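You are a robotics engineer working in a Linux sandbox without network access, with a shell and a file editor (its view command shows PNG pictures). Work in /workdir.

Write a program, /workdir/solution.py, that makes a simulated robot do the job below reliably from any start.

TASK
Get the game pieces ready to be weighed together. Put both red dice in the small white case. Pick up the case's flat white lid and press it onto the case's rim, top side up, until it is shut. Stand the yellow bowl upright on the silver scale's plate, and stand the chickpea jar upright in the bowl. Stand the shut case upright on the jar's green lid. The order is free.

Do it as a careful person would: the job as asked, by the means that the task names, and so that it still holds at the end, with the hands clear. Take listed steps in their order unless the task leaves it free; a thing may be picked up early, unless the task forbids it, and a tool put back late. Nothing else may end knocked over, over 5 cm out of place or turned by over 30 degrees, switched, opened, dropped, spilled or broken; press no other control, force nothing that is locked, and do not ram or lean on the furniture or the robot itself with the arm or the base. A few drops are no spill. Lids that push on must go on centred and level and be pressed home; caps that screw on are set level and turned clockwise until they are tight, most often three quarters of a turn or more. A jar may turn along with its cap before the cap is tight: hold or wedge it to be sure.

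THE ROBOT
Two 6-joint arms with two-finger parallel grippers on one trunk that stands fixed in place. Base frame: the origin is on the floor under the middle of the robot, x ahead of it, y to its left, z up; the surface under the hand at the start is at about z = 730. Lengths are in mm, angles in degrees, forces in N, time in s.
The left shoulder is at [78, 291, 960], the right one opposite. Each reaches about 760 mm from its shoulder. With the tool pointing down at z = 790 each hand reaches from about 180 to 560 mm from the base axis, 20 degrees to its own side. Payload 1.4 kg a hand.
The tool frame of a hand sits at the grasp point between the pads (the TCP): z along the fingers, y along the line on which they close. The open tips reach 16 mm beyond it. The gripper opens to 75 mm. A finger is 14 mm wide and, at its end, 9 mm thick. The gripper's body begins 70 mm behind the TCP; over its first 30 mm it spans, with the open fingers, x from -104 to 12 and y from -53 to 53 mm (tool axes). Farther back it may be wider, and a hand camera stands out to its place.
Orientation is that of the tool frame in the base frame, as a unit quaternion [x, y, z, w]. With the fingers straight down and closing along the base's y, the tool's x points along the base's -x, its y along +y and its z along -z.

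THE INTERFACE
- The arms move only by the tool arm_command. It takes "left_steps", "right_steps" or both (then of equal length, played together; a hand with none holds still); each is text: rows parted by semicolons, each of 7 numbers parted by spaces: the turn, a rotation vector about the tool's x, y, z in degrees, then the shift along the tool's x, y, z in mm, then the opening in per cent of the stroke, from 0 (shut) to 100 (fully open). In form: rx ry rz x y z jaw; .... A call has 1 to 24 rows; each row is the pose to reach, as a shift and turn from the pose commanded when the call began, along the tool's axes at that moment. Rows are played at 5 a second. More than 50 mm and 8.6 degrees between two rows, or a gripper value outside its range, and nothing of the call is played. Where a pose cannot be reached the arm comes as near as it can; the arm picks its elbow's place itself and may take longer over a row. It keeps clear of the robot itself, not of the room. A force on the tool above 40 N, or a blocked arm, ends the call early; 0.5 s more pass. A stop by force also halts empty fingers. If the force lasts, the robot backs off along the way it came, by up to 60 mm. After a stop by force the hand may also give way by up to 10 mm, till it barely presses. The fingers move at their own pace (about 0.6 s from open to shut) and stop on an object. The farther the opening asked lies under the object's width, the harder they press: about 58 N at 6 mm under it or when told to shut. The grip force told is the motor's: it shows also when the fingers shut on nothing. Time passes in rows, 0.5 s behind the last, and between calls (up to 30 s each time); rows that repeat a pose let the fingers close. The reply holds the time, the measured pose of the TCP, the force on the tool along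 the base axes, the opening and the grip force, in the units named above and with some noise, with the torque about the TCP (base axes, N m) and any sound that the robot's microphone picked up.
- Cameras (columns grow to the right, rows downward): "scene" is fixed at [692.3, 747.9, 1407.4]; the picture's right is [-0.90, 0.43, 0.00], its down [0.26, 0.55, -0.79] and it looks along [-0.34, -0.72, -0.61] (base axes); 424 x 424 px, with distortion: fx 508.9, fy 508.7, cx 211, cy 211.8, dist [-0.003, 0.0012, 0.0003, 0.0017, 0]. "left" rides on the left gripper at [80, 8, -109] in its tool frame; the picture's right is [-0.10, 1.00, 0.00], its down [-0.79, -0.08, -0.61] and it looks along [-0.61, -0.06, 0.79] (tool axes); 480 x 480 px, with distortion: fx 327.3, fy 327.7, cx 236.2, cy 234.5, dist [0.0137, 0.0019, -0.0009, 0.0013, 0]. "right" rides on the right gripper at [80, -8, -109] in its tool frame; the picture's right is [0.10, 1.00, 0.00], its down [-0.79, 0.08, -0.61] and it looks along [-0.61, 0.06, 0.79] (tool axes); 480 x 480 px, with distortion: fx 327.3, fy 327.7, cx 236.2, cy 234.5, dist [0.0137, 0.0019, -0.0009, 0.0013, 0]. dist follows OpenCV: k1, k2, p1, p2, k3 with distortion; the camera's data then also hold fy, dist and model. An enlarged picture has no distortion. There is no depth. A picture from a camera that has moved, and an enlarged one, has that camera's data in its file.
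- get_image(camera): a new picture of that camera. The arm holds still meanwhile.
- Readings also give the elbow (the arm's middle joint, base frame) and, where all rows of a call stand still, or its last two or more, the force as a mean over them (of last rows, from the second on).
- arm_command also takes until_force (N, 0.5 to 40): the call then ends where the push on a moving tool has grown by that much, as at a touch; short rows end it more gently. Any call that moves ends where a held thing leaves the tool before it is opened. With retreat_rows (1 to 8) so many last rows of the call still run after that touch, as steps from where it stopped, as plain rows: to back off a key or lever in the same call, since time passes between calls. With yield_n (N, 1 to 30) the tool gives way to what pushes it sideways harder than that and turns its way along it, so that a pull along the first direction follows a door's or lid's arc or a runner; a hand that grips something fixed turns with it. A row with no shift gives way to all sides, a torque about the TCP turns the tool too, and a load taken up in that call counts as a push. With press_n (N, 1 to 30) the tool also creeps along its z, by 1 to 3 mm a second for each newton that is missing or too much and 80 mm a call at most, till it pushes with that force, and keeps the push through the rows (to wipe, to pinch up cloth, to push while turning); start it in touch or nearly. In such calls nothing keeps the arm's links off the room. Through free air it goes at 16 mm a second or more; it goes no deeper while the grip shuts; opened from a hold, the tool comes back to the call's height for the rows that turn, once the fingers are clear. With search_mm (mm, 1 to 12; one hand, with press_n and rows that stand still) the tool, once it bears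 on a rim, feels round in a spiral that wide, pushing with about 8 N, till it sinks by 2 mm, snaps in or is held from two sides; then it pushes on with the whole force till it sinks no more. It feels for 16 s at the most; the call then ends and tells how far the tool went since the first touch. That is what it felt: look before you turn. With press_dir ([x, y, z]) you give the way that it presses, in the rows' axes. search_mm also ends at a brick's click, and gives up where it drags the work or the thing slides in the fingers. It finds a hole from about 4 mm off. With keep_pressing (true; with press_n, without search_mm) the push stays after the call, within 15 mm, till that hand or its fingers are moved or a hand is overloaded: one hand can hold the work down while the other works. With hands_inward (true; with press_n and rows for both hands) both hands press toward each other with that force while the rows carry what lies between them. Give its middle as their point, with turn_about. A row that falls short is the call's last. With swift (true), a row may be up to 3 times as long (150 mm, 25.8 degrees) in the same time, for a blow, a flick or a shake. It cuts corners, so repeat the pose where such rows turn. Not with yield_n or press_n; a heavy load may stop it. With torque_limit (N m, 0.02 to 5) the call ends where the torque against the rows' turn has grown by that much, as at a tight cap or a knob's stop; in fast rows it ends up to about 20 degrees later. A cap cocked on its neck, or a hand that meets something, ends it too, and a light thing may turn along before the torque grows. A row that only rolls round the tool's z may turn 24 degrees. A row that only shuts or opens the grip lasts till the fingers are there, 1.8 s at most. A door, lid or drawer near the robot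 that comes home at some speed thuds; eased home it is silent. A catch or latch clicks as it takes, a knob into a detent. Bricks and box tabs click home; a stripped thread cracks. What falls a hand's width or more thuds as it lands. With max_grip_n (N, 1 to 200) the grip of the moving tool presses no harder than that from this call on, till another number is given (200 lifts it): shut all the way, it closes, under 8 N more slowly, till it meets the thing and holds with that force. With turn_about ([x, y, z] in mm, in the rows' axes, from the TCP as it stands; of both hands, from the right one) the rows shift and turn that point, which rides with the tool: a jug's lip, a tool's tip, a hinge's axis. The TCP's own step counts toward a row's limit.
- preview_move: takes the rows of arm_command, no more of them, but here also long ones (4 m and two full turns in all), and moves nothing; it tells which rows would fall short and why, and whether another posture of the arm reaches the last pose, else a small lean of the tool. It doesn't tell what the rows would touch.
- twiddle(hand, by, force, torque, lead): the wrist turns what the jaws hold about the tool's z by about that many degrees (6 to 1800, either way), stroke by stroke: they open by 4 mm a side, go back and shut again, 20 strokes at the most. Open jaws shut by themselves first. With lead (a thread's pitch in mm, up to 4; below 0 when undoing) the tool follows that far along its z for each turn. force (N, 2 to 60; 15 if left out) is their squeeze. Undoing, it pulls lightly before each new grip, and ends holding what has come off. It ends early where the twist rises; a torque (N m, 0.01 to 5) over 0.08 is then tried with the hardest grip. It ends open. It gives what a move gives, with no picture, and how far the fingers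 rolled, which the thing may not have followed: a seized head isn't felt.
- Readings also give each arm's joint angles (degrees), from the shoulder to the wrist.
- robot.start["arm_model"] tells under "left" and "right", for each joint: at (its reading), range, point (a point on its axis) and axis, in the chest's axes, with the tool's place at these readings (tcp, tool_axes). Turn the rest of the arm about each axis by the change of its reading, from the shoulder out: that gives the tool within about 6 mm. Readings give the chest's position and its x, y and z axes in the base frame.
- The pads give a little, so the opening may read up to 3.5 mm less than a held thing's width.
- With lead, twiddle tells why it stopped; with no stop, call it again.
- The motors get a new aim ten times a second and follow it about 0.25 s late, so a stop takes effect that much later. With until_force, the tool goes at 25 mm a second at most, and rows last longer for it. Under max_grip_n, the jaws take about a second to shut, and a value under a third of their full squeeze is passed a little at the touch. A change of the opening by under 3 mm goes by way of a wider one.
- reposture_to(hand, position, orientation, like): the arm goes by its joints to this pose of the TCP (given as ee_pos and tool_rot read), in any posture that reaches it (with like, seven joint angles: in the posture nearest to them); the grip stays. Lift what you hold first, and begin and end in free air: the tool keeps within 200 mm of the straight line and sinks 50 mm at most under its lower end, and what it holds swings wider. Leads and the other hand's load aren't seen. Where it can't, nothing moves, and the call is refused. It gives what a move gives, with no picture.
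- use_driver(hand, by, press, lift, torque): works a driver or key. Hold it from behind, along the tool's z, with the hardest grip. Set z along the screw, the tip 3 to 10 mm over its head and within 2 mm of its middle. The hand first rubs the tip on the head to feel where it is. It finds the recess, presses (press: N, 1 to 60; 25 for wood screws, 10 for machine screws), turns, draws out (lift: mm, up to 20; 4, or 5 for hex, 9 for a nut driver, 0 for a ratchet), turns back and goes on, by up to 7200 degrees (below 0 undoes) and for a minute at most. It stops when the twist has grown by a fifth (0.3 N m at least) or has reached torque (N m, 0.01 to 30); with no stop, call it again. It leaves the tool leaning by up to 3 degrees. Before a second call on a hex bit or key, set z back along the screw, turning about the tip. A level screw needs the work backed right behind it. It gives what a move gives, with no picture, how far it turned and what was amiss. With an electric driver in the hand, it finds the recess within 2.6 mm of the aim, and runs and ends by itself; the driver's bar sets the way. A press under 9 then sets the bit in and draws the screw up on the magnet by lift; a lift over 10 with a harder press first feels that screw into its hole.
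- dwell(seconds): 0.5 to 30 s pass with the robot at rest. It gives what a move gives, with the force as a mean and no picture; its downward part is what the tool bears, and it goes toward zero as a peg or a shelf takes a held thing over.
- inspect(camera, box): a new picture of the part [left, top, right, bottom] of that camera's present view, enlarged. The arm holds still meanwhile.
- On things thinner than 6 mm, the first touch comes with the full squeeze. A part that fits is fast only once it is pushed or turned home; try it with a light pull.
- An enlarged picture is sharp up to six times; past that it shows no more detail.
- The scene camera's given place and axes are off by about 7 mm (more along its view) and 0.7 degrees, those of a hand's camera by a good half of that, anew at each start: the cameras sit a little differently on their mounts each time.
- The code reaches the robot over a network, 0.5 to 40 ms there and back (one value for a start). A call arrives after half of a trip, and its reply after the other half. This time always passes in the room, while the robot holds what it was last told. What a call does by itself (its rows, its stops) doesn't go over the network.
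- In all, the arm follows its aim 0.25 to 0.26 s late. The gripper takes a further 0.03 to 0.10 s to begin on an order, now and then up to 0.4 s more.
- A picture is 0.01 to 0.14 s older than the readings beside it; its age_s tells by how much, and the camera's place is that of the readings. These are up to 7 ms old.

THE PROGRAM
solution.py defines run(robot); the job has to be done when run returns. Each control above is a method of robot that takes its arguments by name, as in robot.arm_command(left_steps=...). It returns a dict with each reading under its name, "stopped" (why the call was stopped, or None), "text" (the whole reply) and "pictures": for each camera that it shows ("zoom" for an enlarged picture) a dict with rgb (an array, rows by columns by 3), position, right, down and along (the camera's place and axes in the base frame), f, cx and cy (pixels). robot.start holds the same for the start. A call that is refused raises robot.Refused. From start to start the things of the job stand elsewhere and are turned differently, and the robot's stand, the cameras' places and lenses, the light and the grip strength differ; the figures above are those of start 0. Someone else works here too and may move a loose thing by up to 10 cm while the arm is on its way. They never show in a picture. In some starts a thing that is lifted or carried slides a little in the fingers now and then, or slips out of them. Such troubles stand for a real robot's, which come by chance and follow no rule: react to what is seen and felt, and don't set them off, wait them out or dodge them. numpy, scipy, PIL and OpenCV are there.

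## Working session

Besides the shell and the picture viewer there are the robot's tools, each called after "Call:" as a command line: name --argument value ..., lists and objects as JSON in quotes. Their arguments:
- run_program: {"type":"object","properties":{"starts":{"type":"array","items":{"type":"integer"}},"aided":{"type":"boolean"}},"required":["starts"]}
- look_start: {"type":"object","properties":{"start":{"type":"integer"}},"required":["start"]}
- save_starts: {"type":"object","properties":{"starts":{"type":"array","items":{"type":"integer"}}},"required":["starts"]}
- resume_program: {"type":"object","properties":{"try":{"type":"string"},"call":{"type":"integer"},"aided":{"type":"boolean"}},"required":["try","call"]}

Start 0 reads:
time: 0.0
left_ee_pos: [296.5, 149.7, 999.2]
left_tool_rot: [0.001, 1.0, -0.003, -0.002]
left_ft_force: [-0.3, 0.6, 0.4]
left_torque: [-0.05, 0.0, 0.01]
left_gripper_width: 75.1
left_gripper_force: 0.2
left_joint angles: [27.9, 10.2, 0.0, 89.2, 80.6, 89.5, 27.8]
left_elbow: [120.1, 269.4, 1220.2]
right_ee_pos: [306.9, -127.9, 999.1]
right_tool_rot: [-0.001, 1.0, 0.004, 0.0]
right_ft_force: [0.4, -0.7, 0.2]
right_torque: [-0.01, -0.01, -0.01]
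right_gripper_width: 75.0
right_gripper_force: 0.1
right_joint angles: [30.4, 14.5, 0.0, 83.9, 81.4, 89.5, 30.3]
right_elbow: [133.4, -252.6, 1216.2]
chest position: [0.0, -0.1, 959.9]
chest axes: [[1.0, 0.0002, 0.0], [-0.0002, 1.0, 0.0], [0.0, 0.0, 1.0]]
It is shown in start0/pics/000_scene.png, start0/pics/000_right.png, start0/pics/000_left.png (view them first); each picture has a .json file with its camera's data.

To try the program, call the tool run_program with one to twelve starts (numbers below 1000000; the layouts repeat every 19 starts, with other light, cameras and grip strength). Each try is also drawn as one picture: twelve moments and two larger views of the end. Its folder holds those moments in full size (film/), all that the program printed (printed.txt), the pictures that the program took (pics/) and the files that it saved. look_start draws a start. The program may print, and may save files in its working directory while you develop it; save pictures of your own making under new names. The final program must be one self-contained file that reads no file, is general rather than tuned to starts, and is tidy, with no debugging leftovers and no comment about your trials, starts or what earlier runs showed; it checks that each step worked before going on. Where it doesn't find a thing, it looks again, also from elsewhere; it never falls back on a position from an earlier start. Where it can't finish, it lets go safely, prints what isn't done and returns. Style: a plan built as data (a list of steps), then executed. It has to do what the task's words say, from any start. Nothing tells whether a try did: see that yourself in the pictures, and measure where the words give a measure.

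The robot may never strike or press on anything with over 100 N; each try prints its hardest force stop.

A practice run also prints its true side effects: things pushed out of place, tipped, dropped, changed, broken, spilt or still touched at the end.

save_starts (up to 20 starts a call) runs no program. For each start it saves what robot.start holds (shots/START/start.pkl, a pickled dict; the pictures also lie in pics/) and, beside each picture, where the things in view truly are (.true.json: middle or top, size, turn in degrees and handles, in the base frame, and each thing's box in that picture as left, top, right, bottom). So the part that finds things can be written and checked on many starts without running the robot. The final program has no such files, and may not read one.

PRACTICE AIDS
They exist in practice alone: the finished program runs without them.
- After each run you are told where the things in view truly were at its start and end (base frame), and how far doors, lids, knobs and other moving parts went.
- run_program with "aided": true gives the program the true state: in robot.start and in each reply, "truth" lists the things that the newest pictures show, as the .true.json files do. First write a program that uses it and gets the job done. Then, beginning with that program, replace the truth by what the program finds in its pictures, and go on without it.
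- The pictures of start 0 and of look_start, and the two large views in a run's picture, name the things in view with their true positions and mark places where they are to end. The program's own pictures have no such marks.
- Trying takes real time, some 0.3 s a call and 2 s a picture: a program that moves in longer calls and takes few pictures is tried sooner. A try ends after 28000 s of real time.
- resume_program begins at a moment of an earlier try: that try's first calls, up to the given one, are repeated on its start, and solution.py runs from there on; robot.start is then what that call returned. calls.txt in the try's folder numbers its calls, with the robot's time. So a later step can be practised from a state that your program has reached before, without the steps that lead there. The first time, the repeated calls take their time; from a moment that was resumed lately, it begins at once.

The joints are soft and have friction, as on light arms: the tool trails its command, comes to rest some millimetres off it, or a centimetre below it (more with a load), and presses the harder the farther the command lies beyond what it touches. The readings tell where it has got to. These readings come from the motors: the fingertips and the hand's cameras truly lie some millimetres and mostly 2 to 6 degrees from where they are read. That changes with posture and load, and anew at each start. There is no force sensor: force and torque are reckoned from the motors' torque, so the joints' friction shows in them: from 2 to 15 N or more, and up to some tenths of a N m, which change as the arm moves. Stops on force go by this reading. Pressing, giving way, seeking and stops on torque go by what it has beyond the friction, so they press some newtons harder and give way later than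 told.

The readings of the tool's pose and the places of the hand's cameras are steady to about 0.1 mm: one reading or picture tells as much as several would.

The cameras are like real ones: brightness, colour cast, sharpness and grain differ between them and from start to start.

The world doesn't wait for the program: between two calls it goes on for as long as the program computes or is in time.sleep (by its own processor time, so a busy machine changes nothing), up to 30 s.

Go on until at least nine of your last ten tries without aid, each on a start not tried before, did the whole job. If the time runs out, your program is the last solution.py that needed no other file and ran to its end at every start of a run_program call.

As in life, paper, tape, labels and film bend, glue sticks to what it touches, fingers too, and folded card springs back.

```bash
cd /workdir; ls -laR . | head -50; cat start0/pics/*.json; nproc; free -g; python3 -c "import cv2, scipy, numpy, sys; print(cv2.__version__, scipy.__version__, numpy.__version__, sys.version)"
```

```text
.:
total 16
drwxr-xr-x  4 agent agent 4096 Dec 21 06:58 .
drwxr-xr-x 22 root  root  4096 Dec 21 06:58 ..
drwxr-xr-x  2 agent agent 4096 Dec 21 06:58 pics
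drwxr-xr-x  3 agent agent 4096 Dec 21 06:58 start0

./pics:
total 8
drwxr-xr-x 2 agent agent 4096 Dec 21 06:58 .
drwxr-xr-x 4 agent agent 4096 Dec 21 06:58 ..

./start0:
total 12
drwxr-xr-x 3 agent agent 4096 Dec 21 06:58 .
drwxr-xr-x 4 agent agent 4096 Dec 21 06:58 ..
drwxr-xr-x 2 agent agent 4096 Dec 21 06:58 pics

./start0/pics:
total 792
drwxr-xr-x 2 agent agent   4096 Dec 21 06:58 .
drwxr-xr-x 3 agent agent   4096 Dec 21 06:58 ..
-rw-r--r-- 1 agent agent    274 Jan  1  1970 000_left.json
-rw-r--r-- 1 agent agent 294806 Jan  1  1970 000_left.png
-rw-r--r-- 1 agent agent    273 Jan  1  1970 000_right.json
-rw-r--r-- 1 agent agent 258483 Jan  1  1970 000_right.png
-rw-r--r-- 1 agent agent    273 Jan  1  1970 000_scene.json
-rw-r--r-- 1 agent agent 231019 Jan  1  1970 000_scene.png
{"position": [216.6, 157.9, 1108.3], "right": [0.1004, 0.9949, -0.008], "down": [0.7897, -0.0748, 0.6089], "along": [0.6052, -0.0674, -0.7932], "f": 327.3, "cx": 236.2, "cy": 234.5, "fy": 327.7, "dist": [0.0137, 0.0019, -0.0009, 0.0013, 0], "model": "radial", "age_s": 0.05}{"position": [227.7, -137.2, 1108.1], "right": [-0.0988, 0.995, 0.0093], "down": [0.7877, 0.0725, 0.6117], "along": [0.608, 0.0678, -0.7911], "f": 327.3, "cx": 236.2, "cy": 234.5, "fy": 327.7, "dist": [0.0137, 0.0019, -0.0009, 0.0013, 0], "model": "radial", "age_s": 0.033}{"position": [692.3, 747.9, 1407.4], "right": [-0.9038, 0.4279, 0.0], "down": [0.2603, 0.5499, -0.7936], "along": [-0.3396, -0.7173, -0.6084], "f": 508.9, "cx": 211.0, "cy": 211.8, "fy": 508.7, "dist": [-0.003, 0.0012, 0.0003, 0.0017, 0], "model": "radial", "age_s": 0.049}2
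               total        used        free      shared  buff/cache   available
Mem:               3           0           3           0           0           3
Swap:              0           0           0
4.12.0 1.16.1 2.3.5 3.13.15 (main, Aug  5 2026, 12:25:43) [GCC 15.3.0]
```

View /workdir/start0/pics/000_scene.png

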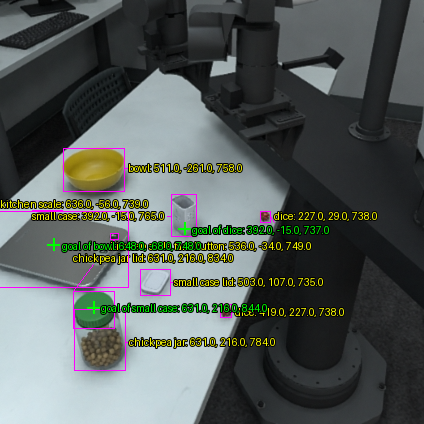

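View /workdir/start0/pics/000_right.png

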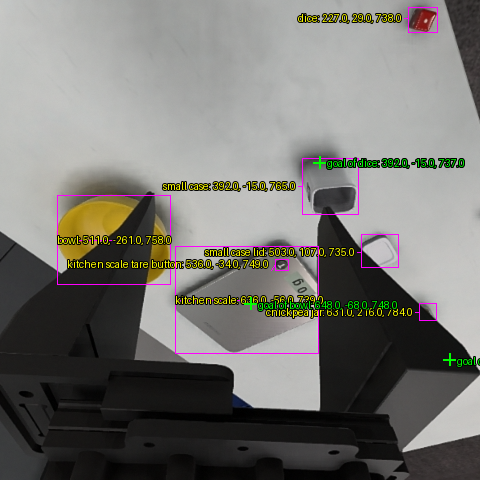

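View /workdir/start0/pics/000_left.png

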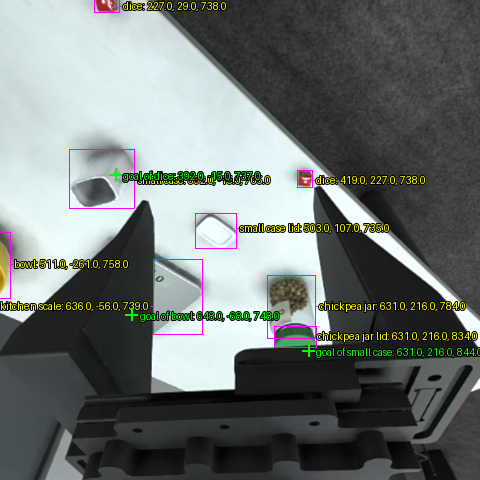

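Call:
save_starts --starts '[0,1,2,3,4,5,6,7,8,9,10,11,12,13,14,15,16,17,18]'

```text
shots/0: start.pkl, pics/000_scene.true.json, pics/000_right.true.json, pics/000_left.true.json
shots/1: start.pkl, pics/000_scene.true.json, pics/000_right.true.json, pics/000_left.true.json
shots/2: start.pkl, pics/000_scene.true.json, pics/000_right.true.json, pics/000_left.true.json
shots/3: start.pkl, pics/000_scene.true.json, pics/000_right.true.json, pics/000_left.true.json
shots/4: start.pkl, pics/000_scene.true.json, pics/000_right.true.json, pics/000_left.true.json
shots/5: start.pkl, pics/000_scene.true.json, pics/000_right.true.json, pics/000_left.true.json
shots/6: start.pkl, pics/000_scene.true.json, pics/000_right.true.json, pics/000_left.true.json
shots/7: start.pkl, pics/000_scene.true.json, pics/000_right.true.json, pics/000_left.true.json
shots/8: start.pkl, pics/000_scene.true.json, pics/000_right.true.json, pics/000_left.true.json
shots/9: start.pkl, pics/000_scene.true.json, pics/000_right.true.json, pics/000_left.true.json
shots/10: start.pkl, pics/000_scene.true.json, pics/000_right.true.json, pics/000_left.true.json
shots/11: start.pkl, pics/000_scene.true.json, pics/000_right.true.json, pics/000_left.true.json
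shots/12: start.pkl, pics/000_scene.true.json, pics/000_right.true.json, pics/000_left.true.json
shots/13: start.pkl, pics/000_scene.true.json, pics/000_right.true.json, pics/000_left.true.json
shots/14: start.pkl, pics/000_scene.true.json, pics/000_right.true.json, pics/000_left.true.json
shots/15: start.pkl, pics/000_scene.true.json, pics/000_right.true.json, pics/000_left.true.json
shots/16: start.pkl, pics/000_scene.true.json, pics/000_right.true.json, pics/000_left.true.json
shots/17: start.pkl, pics/000_scene.true.json, pics/000_right.true.json, pics/000_left.true.json
shots/18: start.pkl, pics/000_scene.true.json, pics/000_right.true.json, pics/000_left.true.json
```

```bash
cd /workdir; ls -R shots/0; cat shots/0/pics/000_scene.true.json; echo; python3 -c "
import pickle,pprint
d=pickle.load(open('shots/0/start.pkl','rb'))
for k,v in d.items():
    if k=='pictures':
        for c,p in v.items(): print(c,{a:(b if a!='rgb' else b.shape) for a,b in p.items()})
    else: print(k, v)
"
```

```text
shots/0:
pics
start.pkl

shots/0/pics:
000_left.json
000_left.png
000_left.true.json
000_right.json
000_right.png
000_right.true.json
000_scene.json
000_scene.png
000_scene.true.json
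{"time_s": 0.0, "things": [{"name": "dice", "centre": [227.0, 29.0, 738.0], "size": [16.0, 16.0, 16.0], "yaw": -3.0, "tilt": 0, "foot_top_z": [730.0, 746.0], "box": [260, 211, 270, 222]}, {"name": "small case", "centre": [392.0, -15.0, 765.0], "size": [48.0, 34.0, 71.0], "yaw": 104.0, "tilt": 0, "foot_top_z": [730.0, 801.0], "box": [171, 194, 196, 236]}, {"name": "dice", "centre": [419.0, 227.0, 738.0], "size": [16.0, 16.0, 16.0], "yaw": 85.0, "tilt": 0, "foot_top_z": [730.0, 746.0], "box": [220, 304, 231, 317]}, {"name": "bowl", "centre": [511.0, -261.0, 758.0], "size": [140.0, 136.0, 56.0], "yaw": -19.0, "tilt": 0, "foot_top_z": [730.0, 786.0], "box": [63, 148, 124, 191]}, {"name": "kitchen scale pan", "top": [648.0, -68.0, 748.0], "size": [146.0, 140.0], "yaw": -135.0}, {"name": "chickpea jar", "centre": [631.0, 216.0, 784.0], "size": [68.0, 68.0, 108.0], "yaw": -16.0, "tilt": 0, "foot_top_z": [730.0, 838.0], "box": [74, 309, 125, 370]}, {"name": "chickpea jar lid", "centre": [631.0, 216.0, 834.0], "size": [58.0, 57.0, 15.0], "yaw": -16.0, "tilt": 0, "foot_top_z": [826.0, 841.0], "box": [73, 291, 114, 328]}, {"name": "small case lid", "centre": [503.0, 107.0, 735.0], "size": [58.0, 41.0, 10.0], "yaw": -135.0, "tilt": 0, "foot_top_z": [730.0, 739.0], "box": [140, 269, 170, 295]}, {"name": "kitchen scale tare button", "centre": [536.0, -34.0, 749.0], "handles": [[536.0, -34.0, 751.0]], "moves": "slides", "axis": [0.0, 0.0, -1.0], "now": -0.0, "shut_open": [0.0, 2.0], "box": [110, 233, 118, 239]}, {"name": "kitchen scale", "centre": [636.0, -56.0, 739.0], "size": [170.0, 220.0, 18.0], "yaw": -135.0, "tilt": 0, "foot_top_z": [730.0, 748.0], "box": [-3, 211, 128, 287]}]}
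stopped None
text time: 0.0
left_ee_pos: [296.5, 149.7, 999.2]
left_tool_rot: [0.001, 1.0, -0.003, -0.002]
left_ft_force: [-0.3, 0.6, 0.4]
left_torque: [-0.05, 0.0, 0.01]
left_gripper_width: 75.1
left_gripper_force: 0.2
left_joint angles: [27.9, 10.2, 0.0, 89.2, 80.6, 89.5, 27.8]
left_elbow: [120.1, 269.4, 1220.2]
right_ee_pos: [306.9, -127.9, 999.1]
right_tool_rot: [-0.001, 1.0, 0.004, 0.0]
right_ft_force: [0.4, -0.7, 0.2]
right_torque: [-0.01, -0.01, -0.01]
right_gripper_width: 75.0
right_gripper_force: 0.1
right_joint angles: [30.4, 14.5, 0.0, 83.9, 81.4, 89.5, 30.3]
right_elbow: [133.4, -252.6, 1216.2]
chest position: [0.0, -0.1, 959.9]
chest axes: [[1.0, 0.0002, 0.0], [-0.0002, 1.0, 0.0], [0.0, 0.0, 1.0]]
time 0.0
left_ee_pos [296.5, 149.7, 999.2]
left_tool_rot [0.001, 1.0, -0.003, -0.002]
left_ft_force [-0.3, 0.6, 0.4]
left_torque [-0.05, 0.0, 0.01]
left_gripper_width 75.1
left_gripper_force 0.2
left_joint angles [27.9, 10.2, 0.0, 89.2, 80.6, 89.5, 27.8]
left_elbow [120.1, 269.4, 1220.2]
right_ee_pos [306.9, -127.9, 999.1]
right_tool_rot [-0.001, 1.0, 0.004, 0.0]
right_ft_force [0.4, -0.7, 0.2]
right_torque [-0.01, -0.01, -0.01]
right_gripper_width 75.0
right_gripper_force 0.1
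right_joint angles [30.4, 14.5, 0.0, 83.9, 81.4, 89.5, 30.3]
right_elbow [133.4, -252.6, 1216.2]
chest position [0.0, -0.1, 959.9]
chest axes [[1.0, 0.0002, 0.0], [-0.0002, 1.0, 0.0], [0.0, 0.0, 1.0]]
scene {'position': array([ 692.3,  747.9, 1407.4]), 'right': array([-0.9038,  0.4279,  0.    ]), 'down': array([ 0.2603,  0.5499, -0.7936]), 'along': array([-0.3396, -0.7173, -0.6084]), 'f': 508.9, 'cx': 211.0, 'cy': 211.8, 'fy': 508.7, 'dist': array([-0.003 ,  0.0012,  0.0003,  0.0017,  0.    ]), 'model': 'radial', 'age_s': 0.049, 'rgb': (424, 424, 3)}
right {'position': array([ 227.7, -137.2, 1108.1]), 'right': array([-0.0988,  0.995 ,  0.0093]), 'down': array([0.7877, 0.0725, 0.6117]), 'along': array([ 0.608 ,  0.0678, -0.7911]), 'f': 327.3, 'cx': 236.2, 'cy': 234.5, 'fy': 327.7, 'dist': array([ 0.0137,  0.0019, -0.0009,  0.0013,  0.    ]), 'model': 'radial', 'age_s': 0.033, 'rgb': (480, 480, 3)}
left {'position': array([ 216.6,  157.9, 1108.3]), 'right': array([ 0.1004,  0.9949, -0.008 ]), 'down': array([ 0.7897, -0.0748,  0.6089]), 'along': array([ 0.6052, -0.0674, -0.7932]), 'f': 327.3, 'cx': 236.2, 'cy': 234.5, 'fy': 327.7, 'dist': array([ 0.0137,  0.0019, -0.0009,  0.0013,  0.    ]), 'model': 'radial', 'age_s': 0.05, 'rgb': (480, 480, 3)}
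arm_model {'left': {'at': [27.92, 10.22, 0.0, 89.16, 80.63, 89.5, 27.78], 'range': [[-148.0, 173.0], [-88.0, 118.0], [0.0, 0.0], [2.0, 175.0], [-88.0, 88.0], [2.0, 178.0], [-118.0, 118.0]], 'point': [[60.0, 300.0, -40.9], [77.7, 290.6, 0.0], [77.7, 290.6, 0.0], [119.0, 268.7, 259.8], [341.3, 150.9, 279.1], [376.2, 132.4, 205.1], [341.1, 150.7, 169.8]], 'axis': [[0.0, 0.0, -1.0], [0.4683, 0.8836, 0.0], [0.0, 0.0, 0.0], [0.4683, 0.8836, 0.0], [0.4683, 0.8836, 0.0], [0.8836, -0.4683, -0.0002], [0.0043, 0.0076, 1.0]], 'slides': [False, False, False, False, False, False, False], 'tcp': [296.6, 149.8, 39.0], 'tool_axes': [[-1.0, 0.0025, 0.0042], [0.0025, 1.0, -0.0076], [-0.0043, -0.0076, -1.0]]}, 'right': {'at': [30.37, 14.47, 0.0, 83.89, 81.42, 89.54, 30.28], 'range': [[-148.0, 173.0], [-88.0, 118.0], [0.0, 0.0], [2.0, 175.0], [-88.0, 88.0], [2.0, 178.0], [-118.0, 118.0]], 'point': [[60.0, -300.0, -40.9], [77.2, -289.9, 0.0], [77.2, -289.9, 0.0], [134.1, -256.5, 255.6], [350.8, -129.6, 279.4], [385.2, -109.5, 205.6], [351.1, -129.1, 170.1]], 'axis': [[0.0, 0.0, 1.0], [-0.5056, 0.8628, 0.0], [0.0, 0.0, 0.0], [-0.5056, 0.8628, 0.0], [-0.5056, 0.8628, 0.0], [-0.8628, -0.5056, -0.004], [-0.0006, 0.0089, -1.0]], 'slides': [False, False, False, False, False, False, False], 'tcp': [307.0, -128.0, 39.1], 'tool_axes': [[-1.0, -0.0016, 0.0006], [-0.0016, 1.0, 0.0089], [-0.0006, 0.0089, -1.0]]}}
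```

```bash
cd /workdir; cat > tab.py <<'E'
import json,pickle,numpy as np,sys
for s in range(19):
    T={}
    for c in ['scene','left','right']:
        for t in json.load(open(f'shots/{s}/pics/000_{c}.true.json'))['things']:
            k=(t['name'],tuple(t.get('centre',t.get('top'))))
            T.setdefault(k,[t,''])[1]+=c[0]
    d=pickle.load(open(f'shots/{s}/start.pkl','rb'))
    print('---',s,'scene',d['pictures']['scene']['position'],d['left_ee_pos'],d['right_ee_pos'], d['chest position'])
    for k,(t,c) in sorted(T.items()):
        print('  ',k[0].ljust(26),k[1],t.get('size'),t.get('yaw'),t.get('tilt'),t.get('foot_top_z'),c)
E
python3 tab.py
python3 -c "
import cv2,numpy as np,pickle
for name,rng in (('a',range(0,9)),('b',range(9,19))):
    ims=[pickle.load(open(f'shots/{s}/start.pkl','rb'))['pictures']['scene']['rgb'][:,:,::-1].copy() for s in rng]
    for s,i in zip(rng,ims): cv2.putText(i,str(s),(5,25),0,0.9,(0,0,255),2)
    while len(ims)%4: ims.append(ims[0]*0)
    cv2.imwrite(f'pics/scenes_{name}.png',np.vstack([np.hstack(ims[i:i+4]) for i in range(0,len(ims),4)]))
"
```

```text
--- 0 scene [ 692.3  747.9 1407.4] [296.5, 149.7, 999.2] [306.9, -127.9, 999.1] [0.0, -0.1, 959.9]
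   bowl                       (511.0, -261.0, 758.0) [140.0, 136.0, 56.0] -19.0 0 [730.0, 786.0] slr
   chickpea jar               (631.0, 216.0, 784.0) [68.0, 68.0, 108.0] -16.0 0 [730.0, 838.0] slr
   chickpea jar lid           (631.0, 216.0, 834.0) [58.0, 57.0, 15.0] -16.0 0 [826.0, 841.0] slr
   dice                       (227.0, 29.0, 738.0) [16.0, 16.0, 16.0] -3.0 0 [730.0, 746.0] slr
   dice                       (419.0, 227.0, 738.0) [16.0, 16.0, 16.0] 85.0 0 [730.0, 746.0] slr
   kitchen scale              (636.0, -56.0, 739.0) [170.0, 220.0, 18.0] -135.0 0 [730.0, 748.0] slr
   kitchen scale pan          (648.0, -68.0, 748.0) [146.0, 140.0] -135.0 None None slr
   kitchen scale tare button  (536.0, -34.0, 749.0) None None None None slr
   small case                 (392.0, -15.0, 765.0) [48.0, 34.0, 71.0] 104.0 0 [730.0, 801.0] slr
   small case lid             (503.0, 107.0, 735.0) [58.0, 41.0, 10.0] -135.0 0 [730.0, 739.0] slr
--- 1 scene [ 402.7  239.4 1791.2] [263.6, 66.2, 999.7] [287.8, -166.8, 1019.7] [-0.0, -0.1, 960.1]
   bowl                       (550.0, -281.0, 758.0) [140.0, 136.0, 56.0] 25.0 0 [730.0, 786.0] slr
   chickpea jar               (418.0, 277.0, 784.0) [68.0, 68.0, 108.0] 75.0 0 [730.0, 838.0] slr
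   chickpea jar lid           (418.0, 277.0, 834.0) [58.0, 57.0, 15.0] 75.0 0 [826.0, 841.0] slr
   dice                       (447.0, -85.0, 738.0) [16.0, 16.0, 16.0] 146.0 0 [730.0, 746.0] slr
   dice                       (479.0, -16.0, 738.0) [16.0, 16.0, 16.0] -151.0 0 [730.0, 746.0] slr
   kitchen scale pan          (647.0, -21.0, 748.0) [146.0, 140.0] -90.0 None None slr
   kitchen scale tare button  (543.0, -76.0, 749.0) None None None None slr
   small case                 (416.0, -215.0, 765.0) [48.0, 34.0, 71.0] 162.0 0 [730.0, 801.0] slr
   small case lid             (420.0, 0.0, 735.0) [58.0, 41.0, 10.0] -90.0 0 [730.0, 739.0] slr
--- 2 scene [ 968.9  294.9 1507.6] [260.5, 78.6, 999.2] [312.4, -239.9, 1000.8] [0.1, 0.0, 960.0]
   bowl                       (453.0, -367.0, 758.0) [140.0, 136.0, 56.0] 41.0 0 [730.0, 786.0] slr
   chickpea jar               (462.0, 138.0, 784.0) [68.0, 68.0, 108.0] 108.0 0 [730.0, 838.0] slr
   chickpea jar lid           (462.0, 138.0, 834.0) [58.0, 57.0, 15.0] 108.0 0 [826.0, 841.0] slr
   dice                       (279.0, 55.0, 738.0) [16.0, 16.0, 16.0] 111.0 0 [730.0, 746.0] slr
   dice                       (378.0, -119.0, 738.0) [16.0, 16.0, 16.0] 159.0 0 [730.0, 746.0] slr
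   kitchen scale              (559.0, -132.0, 739.0) [170.0, 220.0, 18.0] -135.0 0 [730.0, 748.0] slr
   kitchen scale pan          (572.0, -145.0, 748.0) [146.0, 140.0] -135.0 None None slr
   kitchen scale tare button  (460.0, -110.0, 749.0) None None None None slr
   small case                 (324.0, -57.0, 765.0) [48.0, 34.0, 71.0] 17.0 0 [730.0, 801.0] slr
   small case lid             (426.0, 30.0, 735.0) [58.0, 41.0, 10.0] -135.0 0 [730.0, 739.0] slr
--- 3 scene [1146.1  168.6 1612.3] [294.0, 159.7, 998.5] [294.6, -152.4, 1026.0] [-0.2, -0.2, 960.0]
   bowl                       (528.0, -289.0, 758.0) [140.0, 136.0, 56.0] -14.0 0 [730.0, 786.0] slr
   chickpea jar               (759.0, 218.0, 784.0) [68.0, 68.0, 108.0] 116.0 0 [730.0, 838.0] slr
   chickpea jar lid           (759.0, 218.0, 834.0) [58.0, 57.0, 15.0] 116.0 0 [826.0, 841.0] slr
   dice                       (430.0, -49.0, 738.0) [16.0, 16.0, 16.0] -94.0 0 [730.0, 746.0] slr
   dice                       (542.0, 229.0, 738.0) [16.0, 16.0, 16.0] -114.0 0 [730.0, 746.0] slr
   kitchen scale pan          (680.0, -37.0, 748.0) [146.0, 140.0] -135.0 None None slr
   kitchen scale tare button  (568.0, -2.0, 749.0) None None None None slr
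   small case                 (387.0, -28.0, 765.0) [48.0, 34.0, 71.0] 31.0 0 [730.0, 801.0] slr
   small case lid             (535.0, 139.0, 735.0) [58.0, 41.0, 10.0] -135.0 0 [730.0, 739.0] slr
--- 4 scene [ 620.9 -807.4 1191.3] [307.6, 129.4, 999.6] [304.7, -145.5, 1002.1] [-0.1, 0.0, 959.8]
   bowl                       (448.0, -189.0, 758.0) [140.0, 136.0, 56.0] -21.0 0 [730.0, 786.0] slr
   chickpea jar               (664.0, 285.0, 784.0) [68.0, 68.0, 108.0] -85.0 0 [730.0, 838.0] slr
   chickpea jar lid           (664.0, 285.0, 834.0) [58.0, 57.0, 15.0] -85.0 0 [826.0, 841.0] slr
   dice                       (284.0, -26.0, 738.0) [16.0, 16.0, 16.0] -169.0 0 [730.0, 746.0] slr
   dice                       (317.0, -65.0, 738.0) [16.0, 16.0, 16.0] 2.0 0 [730.0, 746.0] slr
   kitchen scale              (617.0, -75.0, 739.0) [170.0, 220.0, 18.0] -135.0 0 [730.0, 748.0] slr
   kitchen scale pan          (629.0, -88.0, 748.0) [146.0, 140.0] -135.0 None None slr
   kitchen scale tare button  (517.0, -53.0, 749.0) None None None None slr
   small case                 (418.0, -25.0, 765.0) [48.0, 34.0, 71.0] 77.0 0 [730.0, 801.0] slr
   small case lid             (484.0, 88.0, 735.0) [58.0, 41.0, 10.0] -135.0 0 [730.0, 739.0] slr
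--- 5 scene [ 959.8  273.5 1588.7] [257.2, 87.3, 999.3] [316.3, -235.0, 998.9] [0.1, -0.0, 960.0]
   bowl                       (627.0, -306.0, 758.0) [140.0, 136.0, 56.0] 179.0 0 [730.0, 786.0] slr
   chickpea jar               (525.0, 255.0, 784.0) [68.0, 68.0, 108.0] 5.0 0 [730.0, 838.0] slr
   chickpea jar lid           (525.0, 255.0, 834.0) [58.0, 57.0, 15.0] 5.0 0 [826.0, 841.0] slr
   dice                       (303.0, -24.0, 738.0) [16.0, 16.0, 16.0] 161.0 0 [730.0, 746.0] slr
   dice                       (422.0, -190.0, 738.0) [16.0, 16.0, 16.0] 121.0 0 [730.0, 746.0] slr
   kitchen scale pan          (657.0, -15.0, 748.0) [146.0, 140.0] -90.0 None None slr
   kitchen scale tare button  (553.0, -70.0, 749.0) None None None None slr
   small case                 (509.0, -198.0, 765.0) [48.0, 34.0, 71.0] 179.0 0 [730.0, 801.0] slr
   small case lid             (430.0, 6.0, 735.0) [58.0, 41.0, 10.0] -90.0 0 [730.0, 739.0] slr
--- 6 scene [ 977.2  305.8 1938.6] [261.9, 81.0, 999.2] [285.7, -168.2, 998.6] [0.1, -0.1, 959.9]
   bowl                       (372.0, -329.0, 758.0) [140.0, 136.0, 56.0] 151.0 0 [730.0, 786.0] slr
   chickpea jar               (547.0, 154.0, 784.0) [68.0, 68.0, 108.0] 177.0 0 [730.0, 838.0] slr
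   chickpea jar lid           (547.0, 154.0, 834.0) [58.0, 57.0, 15.0] 177.0 0 [826.0, 841.0] slr
   dice                       (190.0, -87.0, 738.0) [16.0, 16.0, 16.0] -41.0 0 [730.0, 746.0] slr
   dice                       (399.0, 11.0, 738.0) [16.0, 16.0, 16.0] 19.0 0 [730.0, 746.0] slr
   kitchen scale              (585.0, -119.0, 739.0) [170.0, 220.0, 18.0] -135.0 0 [730.0, 748.0] slr
   kitchen scale pan          (598.0, -132.0, 748.0) [146.0, 140.0] -135.0 None None slr
   kitchen scale tare button  (485.0, -97.0, 749.0) None None None None slr
   small case                 (389.0, 81.0, 765.0) [48.0, 34.0, 71.0] -140.0 0 [730.0, 801.0] slr
   small case lid             (452.0, 43.0, 735.0) [58.0, 41.0, 10.0] -135.0 0 [730.0, 739.0] slr
--- 7 scene [ 767.4  424.3 1528.3] [264.9, 67.7, 998.6] [299.3, -146.2, 999.0] [-0.0, 0.1, 960.0]
   bowl                       (383.0, -261.0, 758.0) [140.0, 136.0, 56.0] 111.0 0 [730.0, 786.0] slr
   chickpea jar               (632.0, 84.0, 784.0) [68.0, 68.0, 108.0] -111.0 0 [730.0, 838.0] slr
   chickpea jar lid           (632.0, 84.0, 834.0) [58.0, 57.0, 15.0] -111.0 0 [826.0, 841.0] slr
   dice                       (215.0, -120.0, 738.0) [16.0, 16.0, 16.0] -105.0 0 [730.0, 746.0] slr
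   dice                       (373.0, 45.0, 738.0) [16.0, 16.0, 16.0] -160.0 0 [730.0, 746.0] slr
   kitchen scale              (554.0, -89.0, 739.0) [170.0, 220.0, 18.0] -135.0 0 [730.0, 748.0] slr
   kitchen scale pan          (567.0, -102.0, 748.0) [146.0, 140.0] -135.0 None None slr
   kitchen scale tare button  (455.0, -67.0, 749.0) None None None None slr
   small case                 (346.0, -30.0, 765.0) [48.0, 34.0, 71.0] 20.0 0 [730.0, 801.0] slr
   small case lid             (421.0, 74.0, 735.0) [58.0, 41.0, 10.0] -135.0 0 [730.0, 739.0] slr
--- 8 scene [1007.  -306.6 1660.6] [306.7, 301.8, 998.8] [277.7, -428.3, 998.6] [-0.1, 0.2, 959.9]
   bowl                       (284.0, -533.0, 758.0) [140.0, 136.0, 56.0] -66.0 0 [730.0, 786.0] slr
   chickpea jar               (678.0, -184.0, 784.0) [68.0, 68.0, 108.0] 93.0 0 [730.0, 838.0] slr
   chickpea jar lid           (678.0, -184.0, 834.0) [58.0, 57.0, 15.0] 93.0 0 [826.0, 841.0] slr
   dice                       (251.0, -331.0, 738.0) [16.0, 16.0, 16.0] 46.0 0 [730.0, 746.0] slr
   dice                       (364.0, -326.0, 738.0) [16.0, 16.0, 16.0] -130.0 0 [730.0, 746.0] slr
   kitchen scale              (485.0, -489.0, 739.0) [170.0, 220.0, 18.0] -180.0 0 [730.0, 748.0] slr
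   kitchen scale pan          (485.0, -507.0, 748.0) [146.0, 140.0] -180.0 None None slr
   kitchen scale tare button  (430.0, -403.0, 749.0) None None None None slr
   small case                 (399.0, -258.0, 765.0) [48.0, 34.0, 71.0] 172.0 0 [730.0, 801.0] slr
   small case lid             (506.0, -280.0, 735.0) [58.0, 41.0, 10.0] -180.0 0 [730.0, 739.0] slr
--- 9 scene [ 622.1 -820.4 1673.1] [305.6, 302.2, 999.1] [321.2, -392.0, 998.7] [0.0, 0.0, 959.9]
   bowl                       (188.0, -518.0, 758.0) [140.0, 136.0, 56.0] -77.0 0 [730.0, 786.0] slr
   chickpea jar               (716.0, -175.0, 784.0) [68.0, 68.0, 108.0] 64.0 0 [730.0, 838.0] slr
   chickpea jar lid           (716.0, -175.0, 834.0) [58.0, 57.0, 15.0] 64.0 0 [826.0, 841.0] slr
   dice                       (377.0, -160.0, 738.0) [16.0, 16.0, 16.0] -32.0 0 [730.0, 746.0] slr
   dice                       (533.0, -185.0, 738.0) [16.0, 16.0, 16.0] -41.0 0 [730.0, 746.0] slr
   kitchen scale              (539.0, -489.0, 739.0) [170.0, 220.0, 18.0] -180.0 0 [730.0, 748.0] slr
   kitchen scale pan          (539.0, -507.0, 748.0) [146.0, 140.0] -180.0 None None slr
   kitchen scale tare button  (484.0, -403.0, 749.0) None None None None slr
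   small case                 (467.0, -202.0, 765.0) [48.0, 34.0, 71.0] -20.0 0 [730.0, 801.0] slr
   small case lid             (560.0, -280.0, 735.0) [58.0, 41.0, 10.0] -180.0 0 [730.0, 739.0] slr
--- 10 scene [ 549.9  497.7 1637.8] [259.3, 84.0, 1020.0] [331.5, -214.4, 998.8] [-0.0, 0.1, 960.0]
   bowl                       (649.0, -185.0, 758.0) [140.0, 136.0, 56.0] 8.0 0 [730.0, 786.0] slr
   chickpea jar               (472.0, 169.0, 784.0) [68.0, 68.0, 108.0] -74.0 0 [730.0, 838.0] slr
   chickpea jar lid           (472.0, 169.0, 834.0) [58.0, 57.0, 15.0] -74.0 0 [826.0, 841.0] slr
   dice                       (278.0, -121.0, 738.0) [16.0, 16.0, 16.0] -131.0 0 [730.0, 746.0] slr
   dice                       (362.0, -39.0, 738.0) [16.0, 16.0, 16.0] -152.0 0 [730.0, 746.0] slr
   kitchen scale              (589.0, 3.0, 739.0) [170.0, 220.0, 18.0] -90.0 0 [730.0, 748.0] slr
   kitchen scale pan          (607.0, 3.0, 748.0) [146.0, 140.0] -90.0 None None slr
   kitchen scale tare button  (503.0, -52.0, 749.0) None None None None slr
   small case                 (409.0, -171.0, 765.0) [48.0, 34.0, 71.0] 26.0 0 [730.0, 801.0] slr
   small case lid             (380.0, 24.0, 735.0) [58.0, 41.0, 10.0] -90.0 0 [730.0, 739.0] slr
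--- 11 scene [ 849.3  218.8 1589.9] [270.3, 46.1, 999.8] [304.1, -248.7, 998.4] [-0.1, -0.0, 960.1]
   bowl                       (415.0, -385.0, 758.0) [140.0, 136.0, 56.0] -93.0 0 [730.0, 786.0] slr
   chickpea jar               (473.0, 93.0, 784.0) [68.0, 68.0, 108.0] -125.0 0 [730.0, 838.0] slr
   chickpea jar lid           (473.0, 93.0, 834.0) [58.0, 57.0, 15.0] -125.0 0 [826.0, 841.0] slr
   dice                       (340.0, -25.0, 738.0) [16.0, 16.0, 16.0] -100.0 0 [730.0, 746.0] slr
   dice                       (413.0, -124.0, 738.0) [16.0, 16.0, 16.0] 162.0 0 [730.0, 746.0] slr
   kitchen scale              (636.0, -170.0, 739.0) [170.0, 220.0, 18.0] -135.0 0 [730.0, 748.0] slr
   kitchen scale pan          (648.0, -183.0, 748.0) [146.0, 140.0] -135.0 None None slr
   kitchen scale tare button  (536.0, -148.0, 749.0) None None None None slr
   small case                 (363.0, -148.0, 765.0) [48.0, 34.0, 71.0] -40.0 0 [730.0, 801.0] slr
   small case lid             (503.0, -8.0, 735.0) [58.0, 41.0, 10.0] -135.0 0 [730.0, 739.0] slr
--- 12 scene [ 545.9  711.2 1354.6] [261.6, 75.2, 999.2] [289.2, -166.4, 1021.5] [0.2, 0.1, 959.9]
   bowl                       (395.0, -247.0, 758.0) [140.0, 136.0, 56.0] -40.0 0 [730.0, 786.0] slr
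   chickpea jar               (597.0, 223.0, 784.0) [68.0, 68.0, 108.0] -114.0 0 [730.0, 838.0] slr
   chickpea jar lid           (597.0, 223.0, 834.0) [58.0, 57.0, 15.0] -115.0 0 [826.0, 841.0] slr
   dice                       (320.0, -47.0, 738.0) [16.0, 16.0, 16.0] -143.0 0 [730.0, 746.0] slr
   dice                       (380.0, -38.0, 738.0) [16.0, 16.0, 16.0] 73.0 0 [730.0, 746.0] slr
   kitchen scale              (556.0, -136.0, 739.0) [170.0, 220.0, 18.0] -135.0 0 [730.0, 748.0] slr
   kitchen scale pan          (569.0, -148.0, 748.0) [146.0, 140.0] -135.0 None None slr
   kitchen scale tare button  (456.0, -114.0, 749.0) None None None None slr
   small case                 (351.0, -100.0, 765.0) [48.0, 34.0, 71.0] -133.0 0 [730.0, 801.0] slr
   small case lid             (423.0, 27.0, 735.0) [58.0, 41.0, 10.0] -135.0 0 [730.0, 739.0] slr
--- 13 scene [1241.8  213.6 1402.1] [293.2, 156.9, 999.1] [261.9, -78.0, 999.4] [-0.0, -0.0, 960.1]
   bowl                       (390.0, -171.0, 758.0) [140.0, 136.0, 56.0] -62.0 0 [730.0, 786.0] slr
   chickpea jar               (742.0, 325.0, 784.0) [68.0, 68.0, 108.0] 96.0 0 [730.0, 838.0] slr
   chickpea jar lid           (742.0, 325.0, 834.0) [58.0, 57.0, 15.0] 96.0 0 [826.0, 841.0] slr
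   dice                       (523.0, 300.0, 738.0) [16.0, 16.0, 16.0] 150.0 0 [730.0, 746.0] slr
   dice                       (569.0, 93.0, 738.0) [16.0, 16.0, 16.0] -67.0 0 [730.0, 746.0] slr
   kitchen scale pan          (724.0, 7.0, 748.0) [146.0, 140.0] -135.0 None None slr
   kitchen scale tare button  (612.0, 42.0, 749.0) None None None None slr
   small case                 (489.0, 23.0, 765.0) [48.0, 34.0, 71.0] -127.0 0 [730.0, 801.0] slr
   small case lid             (578.0, 182.0, 735.0) [58.0, 41.0, 10.0] -135.0 0 [730.0, 739.0] slr
--- 14 scene [1426.    18.2 1651.5] [259.3, 82.4, 999.3] [328.6, -218.0, 998.8] [-0.1, 0.0, 960.2]
   bowl                       (453.0, -311.0, 758.0) [140.0, 136.0, 56.0] 130.0 0 [730.0, 786.0] slr
   chickpea jar               (626.0, 121.0, 784.0) [68.0, 68.0, 108.0] 90.0 0 [730.0, 838.0] slr
   chickpea jar lid           (626.0, 121.0, 834.0) [58.0, 57.0, 15.0] 90.0 0 [826.0, 841.0] slr
   dice                       (394.0, 77.0, 738.0) [16.0, 16.0, 16.0] -127.0 0 [730.0, 746.0] slr
   dice                       (472.0, -109.0, 738.0) [16.0, 16.0, 16.0] -103.0 0 [730.0, 746.0] slr
   kitchen scale pan          (712.0, -176.0, 748.0) [146.0, 140.0] -135.0 None None slr
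   kitchen scale tare button  (600.0, -141.0, 749.0) None None None None slr
   small case                 (417.0, 17.0, 765.0) [48.0, 34.0, 71.0] 37.0 0 [730.0, 801.0] slr
   small case lid             (566.0, -1.0, 735.0) [58.0, 41.0, 10.0] -135.0 0 [730.0, 739.0] slr
--- 15 scene [ 496.4  756.1 1378.2] [303.4, 140.1, 1001.1] [311.3, -118.2, 998.9] [-0.2, 0.1, 959.9]
   bowl                       (472.0, -193.0, 758.0) [140.0, 136.0, 56.0] -79.0 0 [730.0, 786.0] slr
   chickpea jar               (551.0, 292.0, 784.0) [68.0, 68.0, 108.0] -26.0 0 [730.0, 838.0] slr
   chickpea jar lid           (551.0, 292.0, 834.0) [58.0, 57.0, 15.0] -26.0 0 [826.0, 841.0] slr
   dice                       (379.0, 20.0, 738.0) [16.0, 16.0, 16.0] -128.0 0 [730.0, 746.0] slr
   dice                       (477.0, 54.0, 738.0) [16.0, 16.0, 16.0] 9.0 0 [730.0, 746.0] slr
   kitchen scale pan          (690.0, -27.0, 748.0) [146.0, 140.0] -135.0 None None slr
   kitchen scale tare button  (578.0, 8.0, 749.0) None None None None slr
   small case                 (402.0, -32.0, 765.0) [48.0, 34.0, 71.0] -120.0 0 [730.0, 801.0] slr
   small case lid             (544.0, 149.0, 735.0) [58.0, 41.0, 10.0] -135.0 0 [730.0, 739.0] slr
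--- 16 scene [1010.   324.9 1481.6] [265.9, 59.9, 1000.2] [287.1, -165.5, 998.1] [0.0, -0.1, 959.9]
   bowl                       (463.0, -339.0, 758.0) [140.0, 136.0, 56.0] -117.0 0 [730.0, 786.0] slr
   chickpea jar               (550.0, 153.0, 784.0) [68.0, 68.0, 108.0] -124.0 0 [730.0, 838.0] slr
   chickpea jar lid           (550.0, 153.0, 834.0) [58.0, 57.0, 15.0] -124.0 0 [826.0, 841.0] slr
   dice                       (211.0, -37.0, 738.0) [16.0, 16.0, 16.0] -32.0 0 [730.0, 746.0] slr
   dice                       (424.0, -69.0, 738.0) [16.0, 16.0, 16.0] -119.0 0 [730.0, 746.0] slr
   kitchen scale              (578.0, -113.0, 739.0) [170.0, 220.0, 18.0] -135.0 0 [730.0, 748.0] slr
   kitchen scale pan          (591.0, -126.0, 748.0) [146.0, 140.0] -135.0 None None slr
   kitchen scale tare button  (479.0, -91.0, 749.0) None None None None slr
   small case                 (320.0, -84.0, 765.0) [48.0, 34.0, 71.0] 56.0 0 [730.0, 801.0] slr
   small case lid             (445.0, 50.0, 735.0) [58.0, 41.0, 10.0] -135.0 0 [730.0, 739.0] slr
--- 17 scene [ 793.8  391.6 1648.7] [300.2, 146.2, 999.1] [255.9, -96.6, 1019.7] [-0.1, 0.1, 959.9]
   bowl                       (368.0, -243.0, 758.0) [140.0, 136.0, 56.0] 15.0 0 [730.0, 786.0] slr
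   chickpea jar               (620.0, 268.0, 784.0) [68.0, 68.0, 108.0] -39.0 0 [730.0, 838.0] slr
   chickpea jar lid           (620.0, 268.0, 834.0) [58.0, 57.0, 15.0] -39.0 0 [826.0, 841.0] slr
   dice                       (397.0, -42.0, 738.0) [16.0, 16.0, 16.0] -159.0 0 [730.0, 746.0] slr
   dice                       (416.0, 195.0, 738.0) [16.0, 16.0, 16.0] 170.0 0 [730.0, 746.0] slr
   kitchen scale pan          (658.0, -59.0, 748.0) [146.0, 140.0] -135.0 None None slr
   kitchen scale tare button  (545.0, -25.0, 749.0) None None None None slr
   small case                 (364.0, 37.0, 765.0) [48.0, 34.0, 71.0] 122.0 0 [730.0, 801.0] slr
   small case lid             (512.0, 116.0, 735.0) [58.0, 41.0, 10.0] -135.0 0 [730.0, 739.0] slr
--- 18 scene [1032.4  666.6 1399.2] [283.0, 176.0, 998.7] [253.8, -97.5, 1030.8] [-0.1, 0.2, 960.0]
   bowl                       (580.0, -249.0, 758.0) [140.0, 136.0, 56.0] -112.0 0 [730.0, 786.0] slr
   chickpea jar               (778.0, 279.0, 784.0) [68.0, 68.0, 108.0] 139.0 0 [730.0, 838.0] slr
   chickpea jar lid           (778.0, 279.0, 834.0) [58.0, 57.0, 15.0] 138.0 0 [826.0, 841.0] slr
   dice                       (383.0, 57.0, 738.0) [16.0, 16.0, 16.0] -178.0 0 [730.0, 746.0] slr
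   dice                       (537.0, 180.0, 738.0) [16.0, 16.0, 16.0] 132.0 0 [730.0, 746.0] slr
   kitchen scale pan          (736.0, -52.0, 748.0) [146.0, 140.0] -135.0 None None slr
   small case                 (418.0, -2.0, 765.0) [48.0, 34.0, 71.0] 14.0 0 [730.0, 801.0] slr
   small case lid             (590.0, 124.0, 735.0) [58.0, 41.0, 10.0] -135.0 0 [730.0, 739.0] slr
```

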